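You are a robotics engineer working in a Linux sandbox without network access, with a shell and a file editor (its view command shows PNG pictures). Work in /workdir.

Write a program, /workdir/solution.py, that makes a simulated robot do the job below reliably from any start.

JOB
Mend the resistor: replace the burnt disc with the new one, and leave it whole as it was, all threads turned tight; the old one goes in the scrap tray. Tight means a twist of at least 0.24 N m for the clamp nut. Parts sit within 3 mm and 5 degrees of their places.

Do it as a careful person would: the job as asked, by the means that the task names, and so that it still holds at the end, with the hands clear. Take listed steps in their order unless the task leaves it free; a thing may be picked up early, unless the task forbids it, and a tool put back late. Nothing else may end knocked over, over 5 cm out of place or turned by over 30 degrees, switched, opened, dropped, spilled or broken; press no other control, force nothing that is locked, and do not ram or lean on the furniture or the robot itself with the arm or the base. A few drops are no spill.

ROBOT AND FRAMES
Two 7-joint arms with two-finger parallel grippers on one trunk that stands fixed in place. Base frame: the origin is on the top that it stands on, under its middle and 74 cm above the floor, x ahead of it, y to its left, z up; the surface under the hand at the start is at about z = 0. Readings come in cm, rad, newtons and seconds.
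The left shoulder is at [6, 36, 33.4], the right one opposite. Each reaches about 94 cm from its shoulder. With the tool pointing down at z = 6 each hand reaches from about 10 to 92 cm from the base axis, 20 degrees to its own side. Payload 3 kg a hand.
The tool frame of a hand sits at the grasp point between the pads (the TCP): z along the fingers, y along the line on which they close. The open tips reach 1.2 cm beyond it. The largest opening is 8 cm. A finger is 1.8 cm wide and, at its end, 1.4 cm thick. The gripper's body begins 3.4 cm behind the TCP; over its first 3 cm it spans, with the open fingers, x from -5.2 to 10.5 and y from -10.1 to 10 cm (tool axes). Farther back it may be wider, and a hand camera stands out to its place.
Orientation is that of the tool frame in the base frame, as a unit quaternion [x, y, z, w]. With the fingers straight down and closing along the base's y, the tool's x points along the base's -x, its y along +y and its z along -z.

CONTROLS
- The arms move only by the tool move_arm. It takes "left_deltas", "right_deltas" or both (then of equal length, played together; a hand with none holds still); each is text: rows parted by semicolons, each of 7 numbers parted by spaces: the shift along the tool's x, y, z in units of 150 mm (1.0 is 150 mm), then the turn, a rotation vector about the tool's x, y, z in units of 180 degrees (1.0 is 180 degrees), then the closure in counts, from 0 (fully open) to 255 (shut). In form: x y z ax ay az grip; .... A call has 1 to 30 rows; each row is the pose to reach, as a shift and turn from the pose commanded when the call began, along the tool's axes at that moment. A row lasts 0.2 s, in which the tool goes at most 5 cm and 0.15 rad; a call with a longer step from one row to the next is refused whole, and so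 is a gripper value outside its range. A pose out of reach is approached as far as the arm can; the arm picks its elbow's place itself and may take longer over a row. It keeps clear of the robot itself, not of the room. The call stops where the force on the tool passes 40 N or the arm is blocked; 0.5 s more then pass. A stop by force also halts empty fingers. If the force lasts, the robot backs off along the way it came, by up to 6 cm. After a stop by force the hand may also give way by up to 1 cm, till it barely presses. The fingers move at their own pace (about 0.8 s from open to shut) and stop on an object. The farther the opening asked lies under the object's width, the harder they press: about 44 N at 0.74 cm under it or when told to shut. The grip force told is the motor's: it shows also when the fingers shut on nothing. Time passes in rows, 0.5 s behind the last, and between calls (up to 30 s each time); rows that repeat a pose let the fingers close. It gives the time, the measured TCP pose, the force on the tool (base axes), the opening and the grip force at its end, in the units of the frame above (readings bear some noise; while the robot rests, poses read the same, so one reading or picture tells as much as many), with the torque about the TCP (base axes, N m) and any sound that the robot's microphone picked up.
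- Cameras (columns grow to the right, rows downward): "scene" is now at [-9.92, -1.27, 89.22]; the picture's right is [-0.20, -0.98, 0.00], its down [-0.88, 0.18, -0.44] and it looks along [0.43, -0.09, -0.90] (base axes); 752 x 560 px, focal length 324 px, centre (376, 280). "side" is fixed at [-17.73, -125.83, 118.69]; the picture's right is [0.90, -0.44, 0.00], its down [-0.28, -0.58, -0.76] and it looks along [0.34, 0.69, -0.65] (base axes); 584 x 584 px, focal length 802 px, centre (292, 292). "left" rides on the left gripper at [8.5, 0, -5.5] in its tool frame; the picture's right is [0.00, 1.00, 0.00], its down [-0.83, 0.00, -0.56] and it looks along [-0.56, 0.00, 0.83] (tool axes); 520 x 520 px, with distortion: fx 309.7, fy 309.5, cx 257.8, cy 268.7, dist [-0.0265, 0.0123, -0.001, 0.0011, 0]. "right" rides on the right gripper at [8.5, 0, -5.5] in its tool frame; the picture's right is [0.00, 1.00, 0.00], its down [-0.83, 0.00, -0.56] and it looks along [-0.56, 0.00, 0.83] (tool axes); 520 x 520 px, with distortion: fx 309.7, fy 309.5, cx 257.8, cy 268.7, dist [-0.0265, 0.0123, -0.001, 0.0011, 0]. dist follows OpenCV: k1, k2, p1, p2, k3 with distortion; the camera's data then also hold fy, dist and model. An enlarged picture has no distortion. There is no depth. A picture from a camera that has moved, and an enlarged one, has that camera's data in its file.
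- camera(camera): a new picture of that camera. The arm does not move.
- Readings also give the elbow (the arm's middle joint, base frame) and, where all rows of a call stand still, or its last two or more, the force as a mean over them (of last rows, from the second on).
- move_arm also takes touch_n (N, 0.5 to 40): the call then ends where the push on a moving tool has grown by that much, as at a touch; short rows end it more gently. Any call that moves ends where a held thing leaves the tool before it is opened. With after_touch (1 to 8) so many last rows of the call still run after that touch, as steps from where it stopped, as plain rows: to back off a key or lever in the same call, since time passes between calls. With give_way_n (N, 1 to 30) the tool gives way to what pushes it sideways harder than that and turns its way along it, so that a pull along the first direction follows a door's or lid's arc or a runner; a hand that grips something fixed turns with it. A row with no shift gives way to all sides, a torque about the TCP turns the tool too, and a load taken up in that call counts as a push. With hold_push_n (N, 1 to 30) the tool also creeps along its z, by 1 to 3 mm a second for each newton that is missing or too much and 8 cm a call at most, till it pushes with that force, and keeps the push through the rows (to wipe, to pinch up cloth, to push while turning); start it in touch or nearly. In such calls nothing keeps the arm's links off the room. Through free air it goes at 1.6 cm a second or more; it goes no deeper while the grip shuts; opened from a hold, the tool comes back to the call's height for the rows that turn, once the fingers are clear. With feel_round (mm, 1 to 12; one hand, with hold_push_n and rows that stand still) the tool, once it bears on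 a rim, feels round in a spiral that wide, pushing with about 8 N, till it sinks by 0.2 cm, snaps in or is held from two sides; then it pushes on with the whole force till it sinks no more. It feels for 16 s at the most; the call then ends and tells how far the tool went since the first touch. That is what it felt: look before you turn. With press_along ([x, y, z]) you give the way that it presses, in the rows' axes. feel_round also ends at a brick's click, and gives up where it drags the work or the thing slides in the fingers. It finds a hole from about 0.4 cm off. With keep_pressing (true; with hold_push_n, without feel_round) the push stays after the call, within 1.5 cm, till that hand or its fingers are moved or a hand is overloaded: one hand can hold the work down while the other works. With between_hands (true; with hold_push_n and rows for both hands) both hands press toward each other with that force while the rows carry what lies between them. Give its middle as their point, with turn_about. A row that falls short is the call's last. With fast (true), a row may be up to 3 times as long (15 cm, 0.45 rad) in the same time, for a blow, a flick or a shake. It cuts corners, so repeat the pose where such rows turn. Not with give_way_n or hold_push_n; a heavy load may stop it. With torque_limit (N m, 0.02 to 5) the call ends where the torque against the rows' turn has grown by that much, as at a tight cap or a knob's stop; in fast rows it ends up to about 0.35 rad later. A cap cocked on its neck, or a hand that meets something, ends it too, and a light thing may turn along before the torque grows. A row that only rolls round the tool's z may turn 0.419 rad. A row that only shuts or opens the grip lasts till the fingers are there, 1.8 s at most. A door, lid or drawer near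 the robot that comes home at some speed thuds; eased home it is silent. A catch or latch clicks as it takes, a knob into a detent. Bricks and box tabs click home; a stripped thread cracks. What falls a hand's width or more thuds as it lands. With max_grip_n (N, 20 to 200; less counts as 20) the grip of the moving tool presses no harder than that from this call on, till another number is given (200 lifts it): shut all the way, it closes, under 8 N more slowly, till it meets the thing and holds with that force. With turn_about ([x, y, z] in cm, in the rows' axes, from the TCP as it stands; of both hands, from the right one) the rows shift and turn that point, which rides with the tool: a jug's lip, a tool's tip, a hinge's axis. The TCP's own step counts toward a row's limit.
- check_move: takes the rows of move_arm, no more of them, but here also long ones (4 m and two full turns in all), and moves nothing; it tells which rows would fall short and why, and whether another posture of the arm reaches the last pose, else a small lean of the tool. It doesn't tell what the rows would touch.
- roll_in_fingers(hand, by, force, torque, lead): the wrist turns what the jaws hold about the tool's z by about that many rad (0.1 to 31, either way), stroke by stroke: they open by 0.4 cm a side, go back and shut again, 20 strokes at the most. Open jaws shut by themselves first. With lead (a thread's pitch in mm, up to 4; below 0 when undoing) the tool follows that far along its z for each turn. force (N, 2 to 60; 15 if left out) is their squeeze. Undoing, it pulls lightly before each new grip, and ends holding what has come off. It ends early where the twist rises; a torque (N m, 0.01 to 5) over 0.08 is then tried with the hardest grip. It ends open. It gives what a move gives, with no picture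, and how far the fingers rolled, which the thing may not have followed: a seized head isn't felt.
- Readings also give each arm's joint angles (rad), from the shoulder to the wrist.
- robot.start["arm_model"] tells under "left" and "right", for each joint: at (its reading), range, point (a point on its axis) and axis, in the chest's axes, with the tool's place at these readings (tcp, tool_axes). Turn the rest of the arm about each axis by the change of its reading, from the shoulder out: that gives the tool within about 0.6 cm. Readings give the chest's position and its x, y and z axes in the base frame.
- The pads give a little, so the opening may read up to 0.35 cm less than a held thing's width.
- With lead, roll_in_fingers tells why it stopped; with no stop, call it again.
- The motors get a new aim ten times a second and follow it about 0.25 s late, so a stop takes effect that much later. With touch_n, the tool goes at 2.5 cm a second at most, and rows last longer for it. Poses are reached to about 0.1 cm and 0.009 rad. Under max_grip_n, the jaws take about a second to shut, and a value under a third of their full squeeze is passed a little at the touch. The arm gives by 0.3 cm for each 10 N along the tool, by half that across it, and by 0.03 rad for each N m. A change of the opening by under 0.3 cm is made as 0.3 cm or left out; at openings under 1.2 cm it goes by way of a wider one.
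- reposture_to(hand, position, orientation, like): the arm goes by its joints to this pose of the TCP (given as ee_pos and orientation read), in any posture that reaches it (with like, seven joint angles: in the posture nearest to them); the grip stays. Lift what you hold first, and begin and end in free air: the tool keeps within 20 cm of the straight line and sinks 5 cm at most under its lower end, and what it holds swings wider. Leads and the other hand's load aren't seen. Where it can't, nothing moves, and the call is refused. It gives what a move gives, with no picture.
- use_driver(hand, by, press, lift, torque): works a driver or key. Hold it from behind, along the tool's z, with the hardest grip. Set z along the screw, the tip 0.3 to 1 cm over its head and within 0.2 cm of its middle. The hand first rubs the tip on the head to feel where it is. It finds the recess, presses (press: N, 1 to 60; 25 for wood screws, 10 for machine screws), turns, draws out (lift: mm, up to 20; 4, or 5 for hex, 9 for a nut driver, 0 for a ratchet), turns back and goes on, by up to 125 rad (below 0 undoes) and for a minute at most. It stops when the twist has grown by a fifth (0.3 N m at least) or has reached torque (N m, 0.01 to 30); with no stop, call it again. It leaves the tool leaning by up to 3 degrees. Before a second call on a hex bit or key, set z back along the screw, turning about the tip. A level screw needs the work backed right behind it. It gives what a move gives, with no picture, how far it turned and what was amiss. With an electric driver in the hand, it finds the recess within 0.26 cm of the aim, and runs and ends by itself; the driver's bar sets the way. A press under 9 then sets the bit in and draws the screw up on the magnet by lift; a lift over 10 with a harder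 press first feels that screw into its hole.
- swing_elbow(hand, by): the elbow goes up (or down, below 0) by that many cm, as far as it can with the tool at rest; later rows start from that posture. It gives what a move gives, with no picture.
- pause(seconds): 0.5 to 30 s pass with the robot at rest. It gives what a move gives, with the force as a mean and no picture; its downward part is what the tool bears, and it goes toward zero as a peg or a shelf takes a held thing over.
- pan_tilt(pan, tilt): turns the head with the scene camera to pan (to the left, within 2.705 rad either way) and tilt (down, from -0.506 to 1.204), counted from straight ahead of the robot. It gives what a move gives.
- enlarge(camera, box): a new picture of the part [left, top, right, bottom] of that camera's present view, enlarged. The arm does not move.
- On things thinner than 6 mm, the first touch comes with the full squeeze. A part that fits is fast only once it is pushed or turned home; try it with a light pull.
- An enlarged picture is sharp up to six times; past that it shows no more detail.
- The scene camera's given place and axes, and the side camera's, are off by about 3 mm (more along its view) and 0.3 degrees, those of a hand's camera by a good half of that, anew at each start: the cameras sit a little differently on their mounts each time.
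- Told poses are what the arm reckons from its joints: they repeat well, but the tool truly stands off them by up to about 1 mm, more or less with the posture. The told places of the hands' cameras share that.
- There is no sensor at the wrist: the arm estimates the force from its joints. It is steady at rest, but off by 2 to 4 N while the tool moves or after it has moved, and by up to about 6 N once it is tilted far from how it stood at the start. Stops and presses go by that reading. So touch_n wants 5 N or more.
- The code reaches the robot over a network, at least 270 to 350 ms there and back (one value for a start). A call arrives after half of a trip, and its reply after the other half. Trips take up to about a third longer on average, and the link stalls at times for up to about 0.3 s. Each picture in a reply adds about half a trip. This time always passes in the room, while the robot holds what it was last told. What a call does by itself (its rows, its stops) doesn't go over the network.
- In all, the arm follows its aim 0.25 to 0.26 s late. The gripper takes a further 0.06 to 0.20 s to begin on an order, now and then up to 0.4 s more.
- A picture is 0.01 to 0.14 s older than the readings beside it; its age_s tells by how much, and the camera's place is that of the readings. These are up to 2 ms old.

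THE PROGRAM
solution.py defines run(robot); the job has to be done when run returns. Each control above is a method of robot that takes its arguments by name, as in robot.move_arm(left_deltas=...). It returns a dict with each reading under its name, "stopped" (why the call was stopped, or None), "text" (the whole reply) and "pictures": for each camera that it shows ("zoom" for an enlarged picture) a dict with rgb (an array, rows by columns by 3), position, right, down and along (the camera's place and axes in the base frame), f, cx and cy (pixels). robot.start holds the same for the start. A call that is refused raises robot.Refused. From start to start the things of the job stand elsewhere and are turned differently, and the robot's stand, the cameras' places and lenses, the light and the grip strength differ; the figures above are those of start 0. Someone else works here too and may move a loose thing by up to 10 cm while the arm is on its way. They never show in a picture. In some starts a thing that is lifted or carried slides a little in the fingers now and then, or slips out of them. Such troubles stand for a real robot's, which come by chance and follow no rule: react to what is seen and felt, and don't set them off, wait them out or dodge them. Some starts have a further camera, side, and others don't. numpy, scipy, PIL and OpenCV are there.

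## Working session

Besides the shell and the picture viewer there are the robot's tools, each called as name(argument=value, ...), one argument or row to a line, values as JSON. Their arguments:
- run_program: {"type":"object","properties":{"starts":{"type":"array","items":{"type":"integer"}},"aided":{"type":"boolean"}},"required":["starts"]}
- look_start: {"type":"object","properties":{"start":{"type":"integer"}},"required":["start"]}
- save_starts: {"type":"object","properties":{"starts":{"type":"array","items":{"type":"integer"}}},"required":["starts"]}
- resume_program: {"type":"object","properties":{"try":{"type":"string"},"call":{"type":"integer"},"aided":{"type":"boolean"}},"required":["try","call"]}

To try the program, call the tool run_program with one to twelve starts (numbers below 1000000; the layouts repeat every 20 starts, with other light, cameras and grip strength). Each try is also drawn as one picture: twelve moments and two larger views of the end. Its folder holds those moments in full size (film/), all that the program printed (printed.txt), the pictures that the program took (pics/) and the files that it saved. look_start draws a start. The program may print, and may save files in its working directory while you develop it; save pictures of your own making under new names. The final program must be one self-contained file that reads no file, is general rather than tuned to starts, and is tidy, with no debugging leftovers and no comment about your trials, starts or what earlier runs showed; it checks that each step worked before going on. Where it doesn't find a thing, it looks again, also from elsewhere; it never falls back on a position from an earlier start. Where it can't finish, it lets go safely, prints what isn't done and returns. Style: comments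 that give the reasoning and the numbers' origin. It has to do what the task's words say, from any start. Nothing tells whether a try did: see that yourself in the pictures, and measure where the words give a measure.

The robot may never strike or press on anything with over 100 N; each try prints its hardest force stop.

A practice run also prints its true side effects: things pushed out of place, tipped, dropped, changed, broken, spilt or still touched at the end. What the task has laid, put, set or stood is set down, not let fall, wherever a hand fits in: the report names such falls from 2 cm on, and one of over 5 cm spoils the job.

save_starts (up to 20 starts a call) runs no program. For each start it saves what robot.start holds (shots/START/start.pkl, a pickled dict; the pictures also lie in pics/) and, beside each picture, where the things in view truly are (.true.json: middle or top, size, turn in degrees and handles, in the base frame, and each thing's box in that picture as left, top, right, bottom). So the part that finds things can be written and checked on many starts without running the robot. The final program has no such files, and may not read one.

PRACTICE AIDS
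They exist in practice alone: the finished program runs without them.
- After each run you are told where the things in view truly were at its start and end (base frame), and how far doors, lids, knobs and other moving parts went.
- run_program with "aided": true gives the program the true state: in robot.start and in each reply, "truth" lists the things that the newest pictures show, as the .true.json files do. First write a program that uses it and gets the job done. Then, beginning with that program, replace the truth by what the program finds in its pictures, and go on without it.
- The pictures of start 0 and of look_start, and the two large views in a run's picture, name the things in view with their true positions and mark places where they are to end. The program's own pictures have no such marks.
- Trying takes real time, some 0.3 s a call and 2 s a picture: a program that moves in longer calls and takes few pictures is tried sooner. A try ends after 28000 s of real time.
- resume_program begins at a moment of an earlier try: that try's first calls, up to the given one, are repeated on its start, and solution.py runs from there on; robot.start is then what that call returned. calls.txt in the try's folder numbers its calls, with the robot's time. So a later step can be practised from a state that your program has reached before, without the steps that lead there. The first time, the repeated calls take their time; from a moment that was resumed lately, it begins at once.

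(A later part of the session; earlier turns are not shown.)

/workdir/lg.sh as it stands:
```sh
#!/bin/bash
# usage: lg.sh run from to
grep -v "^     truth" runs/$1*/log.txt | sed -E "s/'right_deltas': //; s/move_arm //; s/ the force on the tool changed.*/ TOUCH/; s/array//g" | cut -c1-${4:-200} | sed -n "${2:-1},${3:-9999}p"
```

```bash
cd /workdir && ./lg.sh 018_start5 1 9999 250 | awk '/#8[0-9] /{f=1} /#112 /{f=0} f' | cut -c1-250; grep -A1 -E "^  #(89|9[0-4]) " runs/018_start5/log.txt | grep truth | cut -c1-600
```

```text
  #80 enlarge {'camera': 'right', 'box': [164, 125, 347, 307]}
set_down(top disc, Pose(point=([40.02, 29.56,  2.15]), yaw=np.float64(-21.13213740875905), lean=0.0))
  #81 186.2 {'2 rows'} p[40.08, 29.51, 5.62] F[-0.8, 0.4, -1.0] Tz -0.21 w4.29 j[ 0.92  0.97  0.23  1.32 -0.26  0.88  1.59]  
  #82 188.1 {'1 rows', 'touch_n': 6.0} p[40.04, 29.56, 2.95] F[-0.3, -1.1, 0.1] Tz -0.1 w4.26 j[ 0.92  1.02  0.23  1.3  -0.26  0.84  1.59]  
  #83 190.0 {'6 rows', 'touch_n': 6.0} p[40.03, 29.59, 2.18] F[-1.0, -1.5, 0.9] Tz -0.06 w4.26 j[ 0.93  1.04  0.23  1.29 -0.26  0.84  1.59] stopped in row 5 (right hand): TOUCH
  #84 191.3 {'1 rows'} p[40.03, 29.58, 2.16] F[-1.0, -1.5, 0.5] Tz -0.06 w5.78 j[ 0.93  1.04  0.23  1.29 -0.26  0.84  1.59]  
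  #85 192.6 {'2 rows'} p[39.97, 29.61, 9.18] F[-0.4, -0.2, -0.1] Tz -0.12 w5.78 j[ 0.92  0.91  0.24  1.33 -0.24  0.94  1.57]  
locate(top disc)
  #86 enlarge {'camera': 'right', 'box': [167, 170, 349, 351]}
     fits [([40.003, 29.606, 0.149], np.float64(0.96)), ([39.993, 29.611, 0.167], np.float64(0.96))]
   -> mat [40.   29.61  0.  ]
burnt_is_on_top()
   burnt_is_on_top -> False
#86 t=193
bring(upper fin, mat)
lift_off(upper fin)
pose_at_rod(upper fin, 10.799999999999999)
   pose_at_rod -> Pose(point=([31.02, -0.44, 12.45]), yaw=np.float64(-21.13213740875905), lean=37.0)
  #87 196.3 {'11 rows'} p[30.93, -0.31, 22.5] F[-0.7, 0.3, 0.5] Tz 0.19 w6.86 j[ 0.36 -0.01  0.39  2.4   0.64  1.16  0.74]  
measure_rod()
  #88 enlarge {'camera': 'right', 'box': [180, 264, 330, 414]}
     fits [([31.046, -0.454, -0.008], np.float64(0.91)), ([30.411, -0.841, 0.0], np.float64(0.3))]
     refine [31.035, -0.432, -0.0] [0.0, 0.0, 1.0] 0.86
   rod [31.035, -0.432, 0.0]
close_on(upper fin, Pose(point=([31.04, -0.43, 12.45]), yaw=np.float64(-21.13213740875905), lean=37.0))
  #89 197.9 {'1 rows'} p[31.06, -0.53, 22.46] F[-0.7, 0.6, 0.7] Tz 0.28 w6.86 j[ 0.36 -0.01  0.39  2.39  0.63  1.17  0.74]  
  #90 202.7 {'3 rows', 'touch_n': 6.0} p[31.03, -0.41, 12.47] F[-0.5, 0.5, 1.2] Tz 0.3 w6.86 j[0.38 0.23 0.39 2.42 0.64 0.92 0.64]  
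  #91 204.4 {'1 rows'} p[31.04, -0.42, 12.48] F[-0.3, 0.6, 2.1] Tz 0.37 w5.25 j[0.38 0.22 0.39 2.42 0.64 0.91 0.64]  
  #92 207.7 {'2 rows', 'touch_n': 8.0} p[31.04, -0.48, 17.53] F[-1.6, -2.8, 0.2] Tz 0.21 w0.73 j[0.37 0.1  0.39 2.41 0.63 1.04 0.69] stopped in row 2 (right hand): the held thing left the tool; the commanded pose is now the measured one 
PRINT Setback: the part slipped out of the fingers.
free_the_hand()
  #93 209.3 {'1 rows'} p[31.03, -0.42, 17.52] F[-1.0, 1.1, 0.4] Tz 0.18 w6.86 j[0.37 0.1  0.39 2.41 0.63 1.04 0.69]  
survey()
  #94 213.4 {'16 rows'} p[35.92, -53.98, 44.18] F[-0.1, 0.2, 1.0] Tz -0.14 w6.86 j[-0.07 -0.72 -0.35  2.4  -0.23  1.44 -0.3 ]  
  #95 enlarge {'camera': 'scene', 'box': [170, 134, 556, 421]}
    Solid(centre=([30.5, -0.2,  0. ]), yaw=np.float64(1.0), size=(10.0, 13.0, 1.0), radius=0.0, hollow=False) Solid(centre=([ 32.5, -29.8,   0. ]), yaw=np.float64(-91.0), size=(12.0, 13.0, 3.0), radius=0.0, hollow=True) Solid(centre=([27.5, 30. ,  0.
#95 t=213
bring(upper fin, mat)
search(upper fin)
fell_on_rod(upper fin)
pose_at_rod(upper fin, 10.8)
   pose_at_rod -> Pose(point=([31.04, -0.43, 12.45]), yaw=np.float64(8.859190250161369), lean=37.0)
  #96 219.1 {'15 rows'} p[30.95, -0.36, 22.52] F[-0.5, 0.2, 0.9] Tz 0.27 w6.86 j[0.41 0.12 0.4  2.21 0.34 1.36 0.5 ]  
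  #97 enlarge {'camera': 'right', 'box': [183, 264, 330, 411]}
     fits [([31.05, -0.409, 10.763], np.float64(0.91)), ([31.04, -0.413, 10.809], np.float64(0.91))]
   fell_on_rod -> True
   -> rod [31.04 -0.48  0.  ]
lift_off(upper fin)
pose_at_rod(upper fin, 10.799999999999999)
   pose_at_rod -> Pose(point=([31.04, -0.43, 12.45]), yaw=np.float64(8.859190250161369), lean=37.0)
  #98 221.1 {'3 rows'} p[31.09, -0.41, 22.54] F[-0.5, 0.7, 1.3] Tz 0.27 w6.86 j[0.41 0.12 0.4  2.21 0.34 1.36 0.5 ]  
measure_rod()
  #99 enlarge {'camera': 'right', 'box': [182, 261, 332, 411]}
     fits [([31.02, -0.393, -0.007], np.float64(0.95)), ([30.519, -0.085, -0.0], np.float64(0.26))]
     refine [31.025, -0.437, -0.0] [0.0, 0.0, 1.0] 0.95
   rod [31.025, -0.437, 0.0]
close_on(upper fin, Pose(point=([31.02, -0.44, 12.45]), yaw=np.float64(8.859190250161369), lean=37.0))
  #100 222.7 {'1 rows'} p[31.07, -0.46, 22.54] F[0.0, 0.7, 1.1] Tz 0.29 w6.86 j[0.4  0.12 0.4  2.21 0.34 1.36 0.49]  
  #101 227.6 {'3 rows', 'touch_n': 6.0} p[31.04, -0.54, 12.43] F[-0.1, 1.1, 0.4] Tz 0.15 w6.86 j[0.43 0.33 0.39 2.25 0.29 1.13 0.47]  
  #102 229.5 {'1 rows'} p[31.01, -0.52, 12.4] F[-0.5, 0.8, 0.6] Tz 0.19 w5.21 j[0.43 0.33 0.39 2.25 0.29 1.13 0.47]  
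  #103 233.0 {'2 rows', 'touch_n': 8.0} p[31.0, -0.5, 19.24] F[0.8, -0.2, -0.8] Tz 0.26 w5.12 j[0.41 0.18 0.4  2.23 0.33 1.29 0.49]  
park(upper fin)
free_spot(upper fin)
   free_spot -> Pose(point=([16.02, 17.56,  1.65]), yaw=np.float64(23.866977206311567), lean=37.0)
  #104 239.7 {'11 rows'} p[22.38, 20.45, 8.64] F[0.2, 0.8, 0.8] Tz 0.2 w5.12 j[0.77 0.79 0.47 1.66 0.11 1.24 0.71]  
  #105 enlarge {'camera': 'right', 'box': [167, 137, 344, 314]}
set_down(upper fin, Pose(point=([16.02, 17.56,  1.65]), yaw=np.float64(23.866977206311567), lean=37.0))
  #106 241.7 {'3 rows'} p[16.05, 17.55, 5.24] F[0.3, 0.4, 1.7] Tz 0.15 w5.12 j[0.79 0.75 0.5  1.87 0.15 1.05 0.73]  
  #107 243.9 {'1 rows', 'touch_n': 6.0} p[16.11, 17.57, 2.77] F[-0.5, 0.7, 1.2] Tz 0.15 w5.12 j[0.8  0.8  0.48 1.86 0.14 1.01 0.72] stopped in row 1 (right hand): TOUCH
  #108 245.2 {'7 rows', 'touch_n': 6.0} p[16.13, 17.61, 2.76] F[-0.3, 0.3, 0.9] Tz 0.13 w5.12 j[0.81 0.8  0.48 1.85 0.13 1.02 0.72] stopped in row 2 (right hand): TOUCH
  #109 246.6 {'1 rows'} p[16.07, 17.55, 2.75] F[-0.1, 0.3, 0.1] Tz 0.13 w6.8 j[0.81 0.8  0.48 1.85 0.13 1.02 0.72]  
  #110 247.9 {'2 rows'} p[16.03, 17.57, 8.73] F[-0.3, 1.6, 0.6] Tz 0.28 w6.8 j[0.77 0.67 0.52 1.89 0.17 1.1  0.74]  
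locate(upper fin)
  #111 enlarge {'camera': 'right', 'box': [165, 254, 351, 441]}
     fits [([16.047, 17.581, 0.007], np.float64(0.96)), ([16.053, 17.583, -0.017], np.float64(0.96))]
   -> mat [16.05 17.58  0.  ]
burnt_is_on_top()
pose_at_rod(middle disc, 8.600000000000001)
   pose_at_rod -> Pose(point=([31.02, -0.44, 10.5 ]), yaw=np.float64(23.866977206311567), lean=37.0)
     truth blue disc [31.0, -0.5, 6.1] -90.0 t0; cooling fin [31.0, -0.5, 7.9] -90.0 t0; new disc [27.9, 29.7, 1.5] 11.0 t0; cooling fin [31.0, -0.5, 11.5] -90.0 t0; blue disc [40.1, 29.6, 1.1] -92.0 t0; brass pressure plate [31.1, 17.5, 0.6] 15.0 t0; clamp nut [22.0, 11.4, 1.0] 68.0 t0; burnt disc [31.0, -0.5, 9.7] -90.0 t0; resistor foot [31.0, -0.5, 8.5] -89.0 t0; scrap tray [33.0, -29.5, 1.5] -90.0 t0; spares dish [27.9, 29.7, 0.8] -79.0 t0
     truth blue disc [31.0, -0.5, 6.1] -90.0 t0; cooling fin [31.0, -0.5, 7.9] -90.0 t0; new disc [27.9, 29.7, 1.5] 11.0 t0; cooling fin [31.0, -0.5, 11.5] -90.0 t0; blue disc [40.1, 29.6, 1.1] -92.0 t0; brass pressure plate [31.1, 17.5, 0.6] 15.0 t0; clamp nut [22.0, 11.4, 1.0] 68.0 t0; burnt disc [31.0, -0.5, 9.7] -90.0 t0; resistor foot [31.0, -0.5, 8.5] -89.0 t0; scrap tray [33.0, -29.5, 1.5] -90.0 t0; spares dish [27.9, 29.7, 0.8] -79.0 t0
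     truth blue disc [31.0, -0.5, 6.1] -90.0 t0; cooling fin [31.0, -0.5, 7.9] -90.0 t0; new disc [27.9, 29.7, 1.5] 11.0 t0; cooling fin [31.1, -0.4, 11.5] -90.0 t0; blue disc [40.1, 29.6, 1.1] -92.0 t0; brass pressure plate [31.1, 17.5, 0.6] 15.0 t0; clamp nut [22.0, 11.4, 1.0] 68.0 t0; burnt disc [31.0, -0.5, 9.7] -90.0 t0; resistor foot [31.0, -0.5, 8.5] -89.0 t0; scrap tray [33.0, -29.5, 1.5] -90.0 t0; spares dish [27.9, 29.7, 0.8] -79.0 t0
     truth blue disc [31.0, -0.5, 6.1] -90.0 t0; cooling fin [31.0, -0.5, 7.9] -90.0 t0; new disc [27.9, 29.7, 1.5] 11.0 t0; cooling fin [31.0, -0.4, 11.5] -93.0 t0; blue disc [40.1, 29.6, 1.1] -92.0 t0; brass pressure plate [31.1, 17.5, 0.6] 15.0 t0; clamp nut [22.0, 11.4, 1.0] 68.0 t0; burnt disc [31.0, -0.5, 9.7] -90.0 t0; resistor foot [31.0, -0.5, 8.5] -89.0 t0; scrap tray [33.0, -29.5, 1.5] -90.0 t0; spares dish [27.9, 29.7, 0.8] -79.0 t0
     truth blue disc [31.0, -0.5, 6.1] -90.0 t0; cooling fin [31.0, -0.5, 7.9] -90.0 t0; new disc [27.9, 29.7, 1.5] 11.0 t0; cooling fin [31.0, -0.4, 11.5] -93.0 t0; blue disc [40.1, 29.6, 1.1] -92.0 t0; brass pressure plate [31.1, 17.5, 0.6] 15.0 t0; clamp nut [22.0, 11.4, 1.0] 68.0 t0; burnt disc [31.0, -0.5, 9.7] -90.0 t0; resistor foot [31.0, -0.5, 8.5] -89.0 t0; scrap tray [33.0, -29.5, 1.5] -90.0 t0; spares dish [27.9, 29.7, 0.8] -79.0 t0
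     truth blue disc [31.0, -0.5, 6.1] -90.0 t0; cooling fin [31.0, -0.5, 7.9] -90.0 t0; new disc [27.9, 29.7, 1.5] 11.0 t0; cooling fin [31.0, -0.4, 11.5] -93.0 t0; blue disc [40.1, 29.6, 1.1] -92.0 t0; brass pressure plate [31.1, 17.5, 0.6] 15.0 t0; clamp nut [22.0, 11.4, 1.0] 68.0 t0; burnt disc [31.0, -0.5, 9.7] -90.0 t0
```

```bash
cd /workdir && cat build.sh && cat src/a_head.py src/b_vision.py
```

```text
#!/bin/bash
cd /workdir
cat src/a_head.py src/b_vision.py src/c_plan.py src/d_arm.py src/e_job.py > solution.py
[ "$1" = dev ] && cat src/z_dev.py >> solution.py
python3 -c "import ast;ast.parse(open('/workdir/solution.py').read())" && wc -l solution.py
"""Replace the burnt disc of the pulse resistor.

The nut is undone, the parts above the burnt disc are lifted off the rod and set on the mat, the
burnt disc goes into the scrap tray, and the new disc and the other parts go back in their order.
The head camera finds things to about a centimetre. The hand cameras then measure them to a few
tenths of a millimetre, by fitting each part's known outline to the edges in the picture.

Lengths are in cm, in the base frame. Angles of the tool (yaw, lean) are in degrees.
"""
from dataclasses import dataclass

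import cv2
import numpy as np
from scipy.spatial.transform import Rotation

UP = np.array([0.0, 0.0, 1.0])


class Setback(Exception):
    """A step did not work; it is tried again after a new look at everything."""


class Trouble(Exception):
    """The job cannot go on."""


# ----------------------------------------------------------------------------------------------
# The things of the job. Sizes are those of the parts, as measured in close-up pictures.
# ----------------------------------------------------------------------------------------------

@dataclass(frozen=True)
class Kind:
    """A round part. Heights count from its underside."""
    radius: float
    height: float
    drums: tuple     # its solid body, as cylinders (radius, from height, to height)
    rings: tuple     # the circles that show as edges (radius, height)
    colour: str      # of its flat faces; the rims mirror the mat
    hold: float      # TCP height of an upright hand: the fingertips stay off what lies under it

    @property
    def shape(self):
        return self.drums, self.rings


BORE = 0.55
NUT = Kind(1.66, 1.9, ((1.0, 0.0, 0.5), (1.66, 0.5, 1.9)),      # a 12-sided knob on a collar
           ((1.66, 0.5), (1.66, 1.9), (0.41, 1.9)), "dark", 1.65)
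PLATE = Kind(2.0, 1.2, ((2.0, 0.0, 1.2),), ((2.0, 0.0), (2.0, 1.2), (BORE, 1.2)), "brass", 1.45)
FIN = Kind(2.72, 1.4, ((2.72, 0.0, 1.4),), ((2.72, 0.0), (2.72, 1.4), (BORE, 1.4)), "grey", 1.45)
DISC_BODY = ((2.2, 0.1, 2.1), (2.1, 0.0, 2.2))                  # its edges are chamfered by 1 mm
DISC_EDGES = ((2.2, 0.1), (2.2, 2.1), (2.1, 2.2), (BORE, 2.2))
DISC = Kind(2.2, 2.2, DISC_BODY, DISC_EDGES, "grey", 2.15)
BURNT = Kind(2.2, 2.2, DISC_BODY, DISC_EDGES, "dark", 2.15)

SEAT = 5.0                                            # the stack begins this high, on the insulator
ROD_TOP = 17.1
ROD = ((0.5, SEAT, 15.3), (0.36, 15.3, ROD_TOP))      # a sleeve, then an M8 stud
STUD_TIP = ((0.4, ROD_TOP - 0.12), (0.3, ROD_TOP))    # the two edges of its chamfer
PITCH = 0.125
FOOT, TRAY, DISH = (10.0, 13.0, 1.0), (12.0, 13.0, 3.0), (12.0, 13.0, 1.6)   # depth, width, height
LEAFLET = (13.5, 42.0, 26.5)                          # an A3 sheet that leans back by its depth
MAT_COLOUR = np.array([70.0, 100.0, 80.0])            # as the cameras show it in plain light


def unit(vector):
    return vector / np.linalg.norm(vector, axis=-1, keepdims=True)


def heading(degrees):
    return np.array([np.cos(np.radians(degrees)), np.sin(np.radians(degrees)), 0.0])


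def circle(radius):
    return radius * np.array([heading(degrees) for degrees in range(0, 360, 10)])


def turned(degrees):
    """The matrix of a turn about the upright."""
    return Rotation.from_rotvec(UP * np.radians(degrees)).as_matrix()


def flat(point):
    return np.array([point[0], point[1], 0.0])


def grid(reach, step):
    """Level offsets on a square grid, out to this reach."""
    line = np.arange(-round(reach / step), round(reach / step) + 1) * step
    x, y = np.meshgrid(line, line, indexing="ij")
    return np.stack([x.ravel(), y.ravel(), np.zeros(x.size)], axis=1)


def on_mat(points):
    """Which points lie on the working part of the mat: clear of the robot's pole and the edges."""
    x, y = points[..., 0], points[..., 1]
    return (x > -5) & (x < 70) & (np.abs(y) < 58) & (np.hypot(x, y) > 11)
# ----------------------------------------------------------------------------------------------
# Seeing
# ----------------------------------------------------------------------------------------------

GOOD_FIT = 0.7     # true fits have an edge on 0.9 of their outline, false ones on under 0.6


class View:
    """An enlarged picture (these have no distortion) with its camera."""

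    def __init__(self, picture, shift=0.0, gain=1.0):
        # The mat tells the light's strength and tint; where little of it shows, the given gain holds.
        rgb = np.asarray(picture["rgb"], float)
        greenish = (rgb[..., 1] > 1.15 * rgb[..., 0]) & (rgb[..., 1] > 1.05 * rgb[..., 2])
        self.gain = MAT_COLOUR / np.median(rgb[greenish], axis=0) if greenish.mean() > 0.15 else gain
        self.rgb = (rgb * self.gain).astype(np.float32)
        self.eye = np.asarray(picture["position"], float) + shift
        self.axes = np.array([picture["right"], picture["down"], picture["along"]], float)
        self.f = picture["f"]
        self.centre = np.array([picture["cx"], picture["cy"]]) - 0.5
        self.size = np.array(self.rgb.shape[1::-1])
        self._blurred = {}

    def pixels(self, points):
        local = (points - self.eye) @ self.axes.T
        return self.centre + self.f * local[..., :2] / np.maximum(local[..., 2:], 0.1)

    def scale(self, point):
        """Pixels per cm at this point."""
        return self.f / max((point - self.eye) @ self.axes[2], 1.0)

    def shows(self, pixels):
        return np.all((pixels >= 2) & (pixels <= self.size - 3), axis=-1)

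    def box_round(self, point, radius):
        """The part of this picture to enlarge; beyond six times there is no more detail."""
        half = self.size * np.clip(radius * self.scale(point) / self.size[1], 1 / 12, 1 / 2)
        middle = np.clip(self.pixels(point), half, self.size - half)
        return np.rint(np.r_[middle - half, middle + half]).astype(int).tolist()

    def read(self, image, pixels):
        column, row = np.moveaxis(np.clip(np.rint(pixels), 0, self.size - 1).astype(int), -1, 0)
        return image[row, column]

    def share_of(self, colour, points):
        return has_colour(self.read(self.rgb, self.pixels(points)), colour).mean()

    def tones(self, blur):
        """The blurred logarithm of the colours: its steps are the same in dim and bright light."""
        blur = round(max(blur, 1.0) * 2) / 2
        if blur not in self._blurred:
            self._blurred[blur] = cv2.GaussianBlur(np.log(self.rgb + 15), (0, 0), blur)
        return self._blurred[blur], blur


def has_colour(rgb, name):
    """Colour classes by channel ratios, which shadows leave nearly unchanged."""
    r, g, b = np.moveaxis(np.asarray(rgb, float) + 4, -1, 0)
    top, low = np.maximum(np.maximum(r, g), b), np.minimum(np.minimum(r, g), b)
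    mat = (g > 1.22 * r) & (g > 1.02 * b)
    return {"mat": mat,
            "red": r > 2.0 * g,
            "brass": (r > 1.6 * b) & (g > 1.35 * b) & (r < 2.0 * g) & ~mat,
            "grey": (top < 1.45 * low) & (top > 75) & ~mat,
            "white": (top < 1.4 * low) & (low > 120),
            "dark": (top < 92) & ~mat}[name]


def frame_about(axis):
    """A rotation matrix whose third column is this axis."""
    first = unit(np.cross(np.eye(3)[np.argmin(np.abs(axis))], axis))
    return np.stack([first, np.cross(axis, first), axis], axis=1)


def in_sight(points, eye, drums):
    """Which points no drum hides from the eye; all in the drums' own frame."""
    ray = eye - points
    rise = np.where(np.abs(ray[:, 2]) < 1e-6, 1e-6, ray[:, 2])
    nearest = -np.sum(points[:, :2] * ray[:, :2], 1) / (np.sum(ray[:, :2] ** 2, 1) + 1e-9)
    seen = np.ones(len(points), bool)
    for radius, low, high in drums:
        # The drum is shrunk by 0.2 mm, so that it does not hide the points on its own skin.
        ends = np.sort([(low + 0.02 - points[:, 2]) / rise, (high - 0.02 - points[:, 2]) / rise], 0)
        first, last = np.maximum(ends[0], 0), np.minimum(ends[1], 1)
        closest = points[:, :2] + np.clip(nearest, first, last)[:, None] * ray[:, :2]
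        seen &= (first >= last) | (np.hypot(*closest.T) > radius - 0.02)
    return seen


def outline(shape, base, axis, eye, spacing=0.15):
    """Points and tangents along those edges of a round body that the eye can see."""
    drums, rings = shape
    frame = frame_about(axis)
    eye = (eye - base) @ frame
    points, tangents = [], []
    for radius, z in rings:
        a = np.linspace(0, 2 * np.pi, int(2 * np.pi * max(radius, 0.9) / spacing), endpoint=False)
        points.append(np.stack([radius * np.cos(a), radius * np.sin(a), np.full_like(a, z)], 1))
        tangents.append(np.stack([-np.sin(a), np.cos(a), np.zeros_like(a)], 1))
    away, bearing = np.hypot(eye[0], eye[1]), np.arctan2(eye[1], eye[0])
    steepness = away / np.linalg.norm(eye - UP * rings[-1][1])
    for radius, low, high in drums:
        if away > radius + 1 and radius > 1:
            z = np.arange(low + 0.2, high - 0.15, spacing / steepness)
            for a in bearing + np.array([-1, 1]) * np.arccos(radius / away):
                points.append(np.outer(z, UP) + radius * np.array([np.cos(a), np.sin(a), 0]))
                tangents.append(np.tile(UP, (len(z), 1)))
    points, tangents = np.vstack(points), np.vstack(tangents)
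    seen = in_sight(points, eye, drums)
    return base + points[seen] @ frame.T, tangents[seen] @ frame.T


def across_edge(view, points, tangents):
    along = unit(view.pixels(points + 0.01 * tangents) - view.pixels(points) + 1e-9)
    return np.stack([-along[:, 1], along[:, 0]], axis=1)


def edge_scores(view, shape, base, axis, offsets, step):
    """For each offset of the body, how well the picture's edges run along its outline (0 to 1)."""
    points, tangents = outline(shape, base, axis, view.eye, spacing=0.3)
    tones, blur = view.tones(0.6 * step * view.scale(points.mean(0)))
    pixels = view.pixels(points + offsets[:, None])

    def step_along(direction):
        ahead, behind = (view.read(tones, pixels + s * blur * direction) for s in (1, -1))
        return np.linalg.norm(ahead - behind, axis=-1)

    # Busy print has steps in all directions; a true edge has none along itself.
    normal = across_edge(view, points, tangents)
    contrast = np.maximum(step_along(normal) - step_along(normal[:, ::-1] * [1, -1]), 0)
    shown = view.shows(pixels)
    return np.sum(shown * contrast / (contrast + 0.15), 1) / np.maximum(shown.sum(1), len(points) / 2)


def nearest_edges(view, pixels, normal, window):
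    """How many pixels along each normal the likeliest edge lies, and whether there is one."""
    tones, blur = view.tones(window / 6)
    ticks = np.arange(-int(window) - 2, int(window) + 3)
    line = (pixels[:, None] + ticks[:, None] * normal[:, None]).astype(np.float32)
    profile = cv2.remap(tones, line, None, cv2.INTER_LINEAR, borderMode=cv2.BORDER_REPLICATE)
    slope = np.linalg.norm(np.gradient(profile, axis=1), axis=-1) * (blur + 1)
    before, here, after = slope[:, :-2], slope[:, 1:-1], slope[:, 2:]
    merit = (here >= before) * (here > after) * (here > 0.04) * here / (here + 0.1)
    merit = merit * np.exp(-(ticks[1:-1] / window) ** 2)
    pick = np.arange(len(pixels)), merit.argmax(1)
    bend = before[pick] - 2 * here[pick] + after[pick] - 1e-9
    return ticks[1:-1][pick[1]] + 0.5 * (before[pick] - after[pick]) / bend, merit[pick] > 0


@dataclass
class Fit:
    base: np.ndarray      # middle of the underside
    axis: np.ndarray
    share: float          # of the outline that has an edge on it


def refine(view, shape, base, axis, height_doubt, hinge=None):
    """Draw the outline onto the picture's edges: robust least squares in a narrowing window.

    The body may shift freely in the level plane, by about height_doubt upward, and, where a hinge
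    direction is given, tip about that.
    """
    start, tipped, top = base, 0.0, shape[1][-1][1]
    for window_cm in (0.25, 0.18, 0.12, 0.09, 0.06, 0.05, 0.04):
        points, tangents = outline(shape, base, axis, view.eye)
        shown = view.shows(view.pixels(points))
        if shown.sum() < 40:
            return Fit(base, axis, 0.0)
        points, tangents = points[shown], tangents[shown]
        pivot, pixels = base + top * axis, view.pixels(points)
        scale = view.scale(pivot)
        window = max(window_cm * scale, 2.0)
        normal = across_edge(view, points, tangents)
        miss, found = nearest_edges(view, pixels, normal, window)
        motions = [*np.eye(3), np.zeros(3) if hinge is None else np.cross(hinge, points - pivot)]
        rates = np.stack([np.sum((view.pixels(points + 0.01 * m) - pixels) * normal, 1) / 0.01
                          for m in motions], axis=1)
        # Neighbouring edge points err together, so each counts as if it were 1 mm uncertain.
        prior = (0.1 * scale / np.array([5.0, 5.0, height_doubt, 0.15])) ** 2
        so_far, change = np.r_[base - start, tipped], np.zeros(4)
        for _ in range(4):
            weight = found / (1 + (3 * (miss - rates @ change) / window) ** 2) ** 2
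            change = np.linalg.solve((rates.T * weight) @ rates + np.diag(prior),
                                     (rates.T * weight) @ miss - prior * so_far)
        if hinge is not None:
            axis, tipped = Rotation.from_rotvec(hinge * change[3]).apply(axis), tipped + change[3]
        base = pivot + change[:3] - top * axis
    on_edge = found & (np.abs(miss - rates @ change) < max(0.04 * scale, 1.0))
    return Fit(base, axis, on_edge.mean())


def fit_near(view, shape, base, reach, height_doubt=0.1, axis=UP):
    """The best fits of a body within reach of this place, the likeliest first."""
    step = 0.3
    tiles = grid(max(reach - 2, 0), 5.0)      # the outline changes little within one tile
    offsets = grid(min(reach, 2.4), step)
    peaks = []
    for tile in base + tiles:
        if view.shows(view.pixels(tile + axis * shape[1][-1][1])):
            scores = edge_scores(view, shape, tile, axis, offsets, step)
            for _ in range(2):
                best = offsets[scores.argmax()]
                peaks.append((scores.max(), tile + best))
                scores = scores * (np.linalg.norm(offsets - best, axis=1) > 1.5 * step)
    peaks.sort(key=lambda peak: -peak[0])
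    fits = [refine(view, shape, place, axis, height_doubt) for _, place in peaks[:3 + int(reach / 2)]]
    if fits and height_doubt > 0.1:
        # Nearer or farther along the line of sight, the outline can catch on the wrong edges.
        best = max(fits, key=lambda fit: fit.share).base
        sight = unit(best + axis * shape[1][-1][1] - view.eye)
        fits += [refine(view, shape, best + sight * by, axis, height_doubt)
                 for by in (-0.6, -0.3, 0.3, 0.6)]
    return sorted(fits, key=lambda fit: -fit.share)


def face_of(kind, base):
    """Points on the upper face of a part."""
    return base + UP * kind.height + circle(0.7 * kind.radius)


def fits_of(view, kind, near, reach, height_doubt):
    """Where parts of this kind lie within reach of this place, the likeliest first."""
    return [fit.base for fit in fit_near(view, kind.shape, near, reach, height_doubt)
            if fit.share > GOOD_FIT and view.share_of(kind.colour, face_of(kind, fit.base)) > 0.5]


def rectangle(depth, width, z):
    """Points round a level rectangle."""
    ticks = np.linspace(-0.5, 0.5, 6)
    border = [(a, b) for a in ticks for b in ticks if max(abs(a), abs(b)) == 0.5]
    return np.array([(a * depth, b * width, z) for a, b in border])


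def box_marks(size, colour):
    """Its colour just inside a box's outline, and mat just outside."""
    depth, width, height = size
    inside = [rectangle(depth - inset, width - inset, height / 2) for inset in (1.4, 4.0)]
    return (np.vstack(inside), colour), (rectangle(depth + 2, width + 2, height / 2), "mat")


def leaflet_marks():
    """Paper on the leaning sheet, and mat before its foot and beside its lower half."""
    depth, width, height = LEAFLET

    def on_sheet(ups, acrosses):
        return [((u - 0.5) * depth, a * width, u * height) for u in ups for a in acrosses]

    across = np.linspace(-0.48, 0.48, 9)
    before = [(-depth / 2 - 1.0, a * width, 0) for a in across]
    return ((np.array(on_sheet((0.03, 0.25, 0.5, 0.95), across)), "white"),
            (np.array(before + on_sheet((0.05, 0.15, 0.25, 0.35), (-0.525, 0.525))), "mat"))


def match_marks(view, marks, near, reach):
    """Where on the mat, and how turned, the marks best meet their colours; and how well (0 to 1)."""
    layers = [cv2.GaussianBlur(has_colour(view.rgb, name).astype(np.float32), (0, 0),
                               0.4 * view.scale(near)) for _, name in marks]
    yaw, turn = 0.0, 90.0
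    for step, turn_step in ((1.5, 10.0), (0.5, 3.0), (0.2, 1.0)):
        places, yaws = near + grid(reach, step), yaw + np.arange(-turn, turn + 0.1, turn_step)
        places = places[on_mat(places)]
        scores = np.ones((len(yaws), len(places)))
        for score, angle in zip(scores, yaws):
            for (points, _), layer in zip(marks, layers):
                pixels = view.pixels(places[:, None] + points @ turned(angle).T)
                score *= np.mean(view.read(layer, pixels) * view.shows(pixels), axis=1)
        row, column = np.unravel_index(scores.argmax(), scores.shape)
        near, yaw, reach, turn = places[column], yaws[row], 1.5 * step, turn_step
    return near, yaw, scores.max()
```

```bash
cd /workdir && cat src/c_plan.py src/d_arm.py
```

```text
# ----------------------------------------------------------------------------------------------
# Planning: from which side the hand comes
# ----------------------------------------------------------------------------------------------

TRAVEL = 22.5      # TCP height on the way: a held disc then passes 2.8 cm over the nut


@dataclass(frozen=True)
class Pose:
    """At lean 0 the fingers point down; with lean the hand tips toward its yaw, camera uppermost."""
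    point: np.ndarray
    yaw: float
    lean: float = 0.0

    @property
    def axes(self):
        return Rotation.from_euler("ZY", [self.yaw, 180 + self.lean], degrees=True).as_matrix()

    def at(self, point):
        return Pose(point, self.yaw, self.lean)

    def at_height(self, z):
        return self.at(flat(self.point) + z * UP)

    def toward(self, other, share):
        return Pose(self.point + share * (other.point - self.point),
                    self.yaw + share * (other.yaw - self.yaw),
                    self.lean + share * (other.lean - self.lean))


def route(start, goal):
    """The corners of the way to a pose: up, across over everything on the mat, and down."""
    return [pose.at_height(max(pose.point[2], TRAVEL)) for pose in (start, goal)] + [goal]


@dataclass
class Solid:
    """An upright box or round post that the hand has to keep clear of."""
    centre: np.ndarray        # of its underside
    yaw: float
    size: tuple               # depth, width, height
    radius: float = 0.0       # added on all sides: a post is a box of no depth and width
    hollow: bool = False      # only its walls count

    def level_gap(self, points):
        beyond = np.abs((points - self.centre) @ turned(self.yaw))[..., :2] - np.array(self.size[:2]) / 2
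        return np.linalg.norm(np.maximum(beyond, 0), axis=-1) + np.minimum(beyond.max(-1), 0) - self.radius

    def gap(self, points):
        level = self.level_gap(points)
        if self.hollow:
            level = np.abs(level + 0.2) - 0.2
        half = self.size[2] / 2
        beyond = np.stack([level, np.abs(points[..., 2] - self.centre[2] - half) - half], axis=-1)
        return np.linalg.norm(np.maximum(beyond, 0), axis=-1) + np.minimum(beyond.max(-1), 0)


def post(centre, radius, height):
    return Solid(np.asarray(centre, float), 0.0, (0.0, 0.0, height), radius)


def leaflet_solids(centre, yaw):
    """The leaning sheet as a flight of steps with a margin; its stand ends 6 cm behind its top."""
    depth, width, height = LEAFLET
    return [Solid(centre + heading(yaw) * (3 + low * depth / 2) + UP * low * height, yaw,
                  ((1 - low) * depth + 6, width, height / 8), radius=1.5)
            for low in np.arange(8) / 8]


def hand_balls(opening):
    """The hand as balls (x, y, z, radius) in the tool frame, from its given sizes and pictures."""
    fingers = [(0, side * (opening / 2 + out), z, radius)
               for side in (-1, 1) for out, z, radius in ((0.7, 0.2, 1.0), (1.2, -2.0, 1.4))]
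    palm = [(x, y, -4.6, 1.2) for x in (-1, 1) for y in np.linspace(-9, 9, 9)]
    ridge = [(-4.4, y, -5.2, 1.05) for y in np.linspace(-7, 7, 9)]      # opposite the camera
    body = [(0, y, -8.5, 3.2) for y in np.linspace(-7, 7, 5)]
    camera = [(8.8, 0, -6.2, 2.3), (5.5, 0, -9.0, 2.0)]
    wrist = [(0, 0, z, 4.6) for z in (-13, -17, -21, -25)]
    return np.array(fingers + palm + ridge + body + camera + wrist, float)


class Linkage:
    """The arm's joints, worked out for many postures at once."""

    def __init__(self, start, side):
        self.model = {key: np.array(value, float) for key, value in start["arm_model"][side].items()}
        self.chest = np.array(start["chest position"], float), np.array(start["chest axes"], float).T

    def forward(self, angles):
        """The TCP, the tool's axes, and each joint's point and axis."""
        shift, turn = (np.repeat([part], len(angles), axis=0) for part in self.chest)
        joints, axes = [], []
        for point, axis, change in zip(self.model["point"], unit(self.model["axis"]),
                                       (angles - self.model["at"]).T):
            joints.append(shift + turn @ point)
            axes.append(turn @ axis)
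            turn = turn @ Rotation.from_rotvec(np.outer(change, axis)).as_matrix()
            shift = joints[-1] - turn @ point
        return (shift + turn @ self.model["tcp"], turn @ self.model["tool_axes"].T,
                np.stack(joints, axis=1), np.stack(axes, axis=1))

    def leeway(self, angles):
        """How far each joint is from its nearer stop, in rad."""
        low, high = self.model["range"].T
        return np.minimum(angles - low, high - angles)

    def reach(self, angles, points, tools):
        """Damped least squares toward these poses; gives the angles and the miss in cm."""
        lever = 30.0      # cm per rad, to weigh turns against shifts
        low, high = self.model["range"].T
        for _ in range(12):
            tcp, tool, joints, axes = self.forward(angles)
            twist = Rotation.from_matrix(tools @ tool.transpose(0, 2, 1)).as_rotvec()
            error = np.hstack([(points - tcp) / lever, twist])[..., None]
            rates = np.dstack([np.cross(axes, tcp[:, None] - joints) / lever, axes]).transpose(0, 2, 1)
            inverse = np.linalg.solve(rates @ rates.transpose(0, 2, 1) + 1e-3 * np.eye(6),
                                      rates).transpose(0, 2, 1)
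            # The spare freedom goes to keeping off the stops and keeping the elbow up.
            wish = 0.2 * np.sign(low + high - 2 * angles) * np.exp(-4 * self.leeway(angles))
            wish[:, 2] -= 0.05 * angles[:, 2]
            change = wish + (inverse @ (error - rates @ wish[..., None]))[..., 0]
            change /= np.maximum(np.abs(change).max(axis=1, keepdims=True) / 0.2, 1)
            angles = np.clip(angles + change, low, high)
        return angles, lever * np.linalg.norm(error[..., 0], axis=1)

    def rehearse(self, angles, ways, opening, solids):
        """For each way (a list of poses): the least gap to any solid, and the least leeway."""
        angles = np.tile(angles, (len(ways), 1))
        balls = hand_balls(opening)
        # The forearm is 12 cm thick, and the arm may put it 2 cm from where it is reckoned here.
        radii = np.r_[balls[:, 3], np.full(3, 8.0)]
        gap, leeway = np.full((2, len(ways)), np.inf)
        for poses in zip(*ways):
            points = np.array([pose.point for pose in poses])
            tools = np.array([pose.axes for pose in poses])
            angles, miss = self.reach(angles, points, tools)
            elbow, wrist = self.forward(angles)[2][:, (3, 5)].transpose(1, 0, 2)
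            forearm = np.stack([wrist + share * (elbow - wrist) for share in (0, 0.25, 0.5)], axis=1)
            centres = np.hstack([points[:, None] + balls[:, :3] @ tools.transpose(0, 2, 1), forearm])
            gaps = [(solid.gap(centres) - radii).min(axis=1) for solid in solids]
            gap = np.min([gap, forearm[..., 2].min(axis=1) - radii[-1], *gaps], axis=0)
            leeway = np.minimum(leeway, np.where(miss < 1.0, self.leeway(angles).min(axis=1), -1))
        return gap, leeway


# ----------------------------------------------------------------------------------------------
# Moving
# ----------------------------------------------------------------------------------------------

ROW_SHIFT, ROW_TURN, ROW_ROLL = 4.5, 0.135, 0.4     # cm and rad: a little under the limits of a row
CALL_ROWS = 23                                      # keeps the turn of one call under 180 degrees
TOUCH = 6.0                                         # N: above the 2 to 4 N by which the reading errs


class Arm:
    """One arm with its gripper and hand camera."""

    def __init__(self, robot, side):
        self.robot, self.side, self.reply = robot, side, robot.start
        self.linkage = Linkage(robot.start, side)
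        self.first_view = View(robot.start["pictures"][side])
        self.first_point, self.first_axes = self.point, self.axes
        self.camera_error = np.zeros(3)      # in the tool frame: by this it sees things out of place
        self.camera_gain = self.first_view.gain
        self.opening = float(self.reading("gripper_width"))
        self.held_width = 0.0

    def reading(self, name):
        return np.array(self.reply[f"{self.side}_{name}"], float)

    @property
    def point(self):
        return self.reading("ee_pos")

    @property
    def axes(self):
        return Rotation.from_quat(self.reading("orientation")).as_matrix()

    def bearing(self, point):
        """The direction from the shoulder to a point, in degrees."""
        x, y, _ = point - self.linkage.model["point"][0]
        return np.degrees(np.arctan2(y, x))

    @property
    def pose(self):
        """The measured pose. Its yaw counts on past 180 degrees: the last joint tells how far."""
        model, (_, across, along) = self.linkage.model, self.axes.T
        wrist = self.reading("joint angles")[6] * (model["axis"][6] @ model["tool_axes"][2])
        roughly = self.bearing(self.point) - np.degrees(wrist)
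        yaw = roughly + (np.degrees(np.arctan2(-across[0], across[1])) - roughly + 180) % 360 - 180
        return Pose(self.point, yaw, np.degrees(np.arctan2(-along @ heading(yaw), -along[2])))

    def play(self, rows, **options):
        """Run rows (shift in cm, turn in rad); True unless an asked touch or twist ended them."""
        closure = round(255 * (1 - self.opening / 8))
        text = "; ".join(" ".join(f"{n:.5f}" for n in (*np.divide(shift, 15), *np.divide(turn, np.pi)))
                         + f" {closure}" for shift, turn in rows)
        self.reply = self.robot.move_arm(**{f"{self.side}_deltas": text}, **options)
        if self.reading("gripper_width") < self.held_width - 0.8:
            self.held_width = 0.0
            raise Setback("the part slipped out of the fingers")
        if self.reply["stopped"] and not options:
            raise Setback(f"the arm was stopped ({self.reply['stopped']})")
        return not self.reply["stopped"]

    def follow(self, poses, **options):
        point, axes = self.point, self.axes
        return self.play([((pose.point - point) @ axes, Rotation.from_matrix(axes.T @ pose.axes).as_rotvec())
                          for pose in poses], **options)

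    def move(self, *goals, step=ROW_SHIFT, **options):
        """Go straight through these poses; True unless an asked touch ended the move."""
        goals = list(goals)
        while goals:
            poses = [self.pose]
            while goals and len(poses) <= CALL_ROWS:
                last, goal, room = poses[-1], goals[0], CALL_ROWS + 1 - len(poses)
                turn = np.radians(np.hypot(goal.yaw - last.yaw, goal.lean - last.lean))
                count = int(max(np.linalg.norm(goal.point - last.point) / step, turn / ROW_TURN)) + 1
                poses += [last.toward(goal, (row + 1) / count) for row in range(min(count, room))]
                if count <= room:
                    goals.pop(0)
            if not self.follow(poses[1:], **options):
                return False
            if not options and np.linalg.norm(self.point - poses[-1].point) > 1.0:
                raise Setback("the arm fell short of a pose")
        return True

    def travel(self, goal):
        self.move(*route(self.pose, goal))

    def settle(self, goal):
        """A move misses by up to 1 mm; small further moves take most of that out."""
        self.move(goal)
        for _ in range(3):
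            if np.linalg.norm(flat(self.point - goal.point)) > 0.04:
                self.move(self.pose.toward(goal, 0.6))      # a full correction overshoots

    def roll(self, degrees, **options):
        """Turn about the fingers' own direction; pointing down, above 0 is anticlockwise."""
        angle = np.radians(degrees)
        count = int(abs(angle) / ROW_ROLL) + 1
        rows = [((0, 0, 0), (0, 0, -angle * row / count)) for row in range(count + 1)]
        return self.play(rows, **options)

    def turn_by_feel(self, by, **options):
        """Screw in by up to this many rad; True if the rising twist ended it. It ends open."""
        self.reply = self.robot.roll_in_fingers(hand=self.side, by=by, force=20, lead=10 * PITCH, **options)
        self.opening, self.held_width = float(self.reading("gripper_width")), 0.0
        return "twist" in (self.reply["stopped"] or "")

    def open(self, width):
        self.opening, self.held_width = min(width, 8.0), 0.0
        self.play([((0, 0, 0), (0, 0, 0))])

    def grip(self, width):
        """Shut the fingers; True if they stop on a thing of this width (the pads give a little)."""
        self.open(0.0)
        if -0.5 < self.reading("gripper_width") - width < 0.2:
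            self.held_width = width
        return self.held_width > 0

    def look(self, point, radius):
        """An enlarged picture of what lies within this radius of a point."""
        as_at_first = self.first_point + self.first_axes @ ((point - self.point) @ self.axes)
        reply = self.robot.enlarge(camera=self.side, box=self.first_view.box_round(as_at_first, radius))
        view = View(reply["pictures"]["zoom"], -self.axes @ self.camera_error, self.camera_gain)
        self.camera_gain = view.gain
        return view
```

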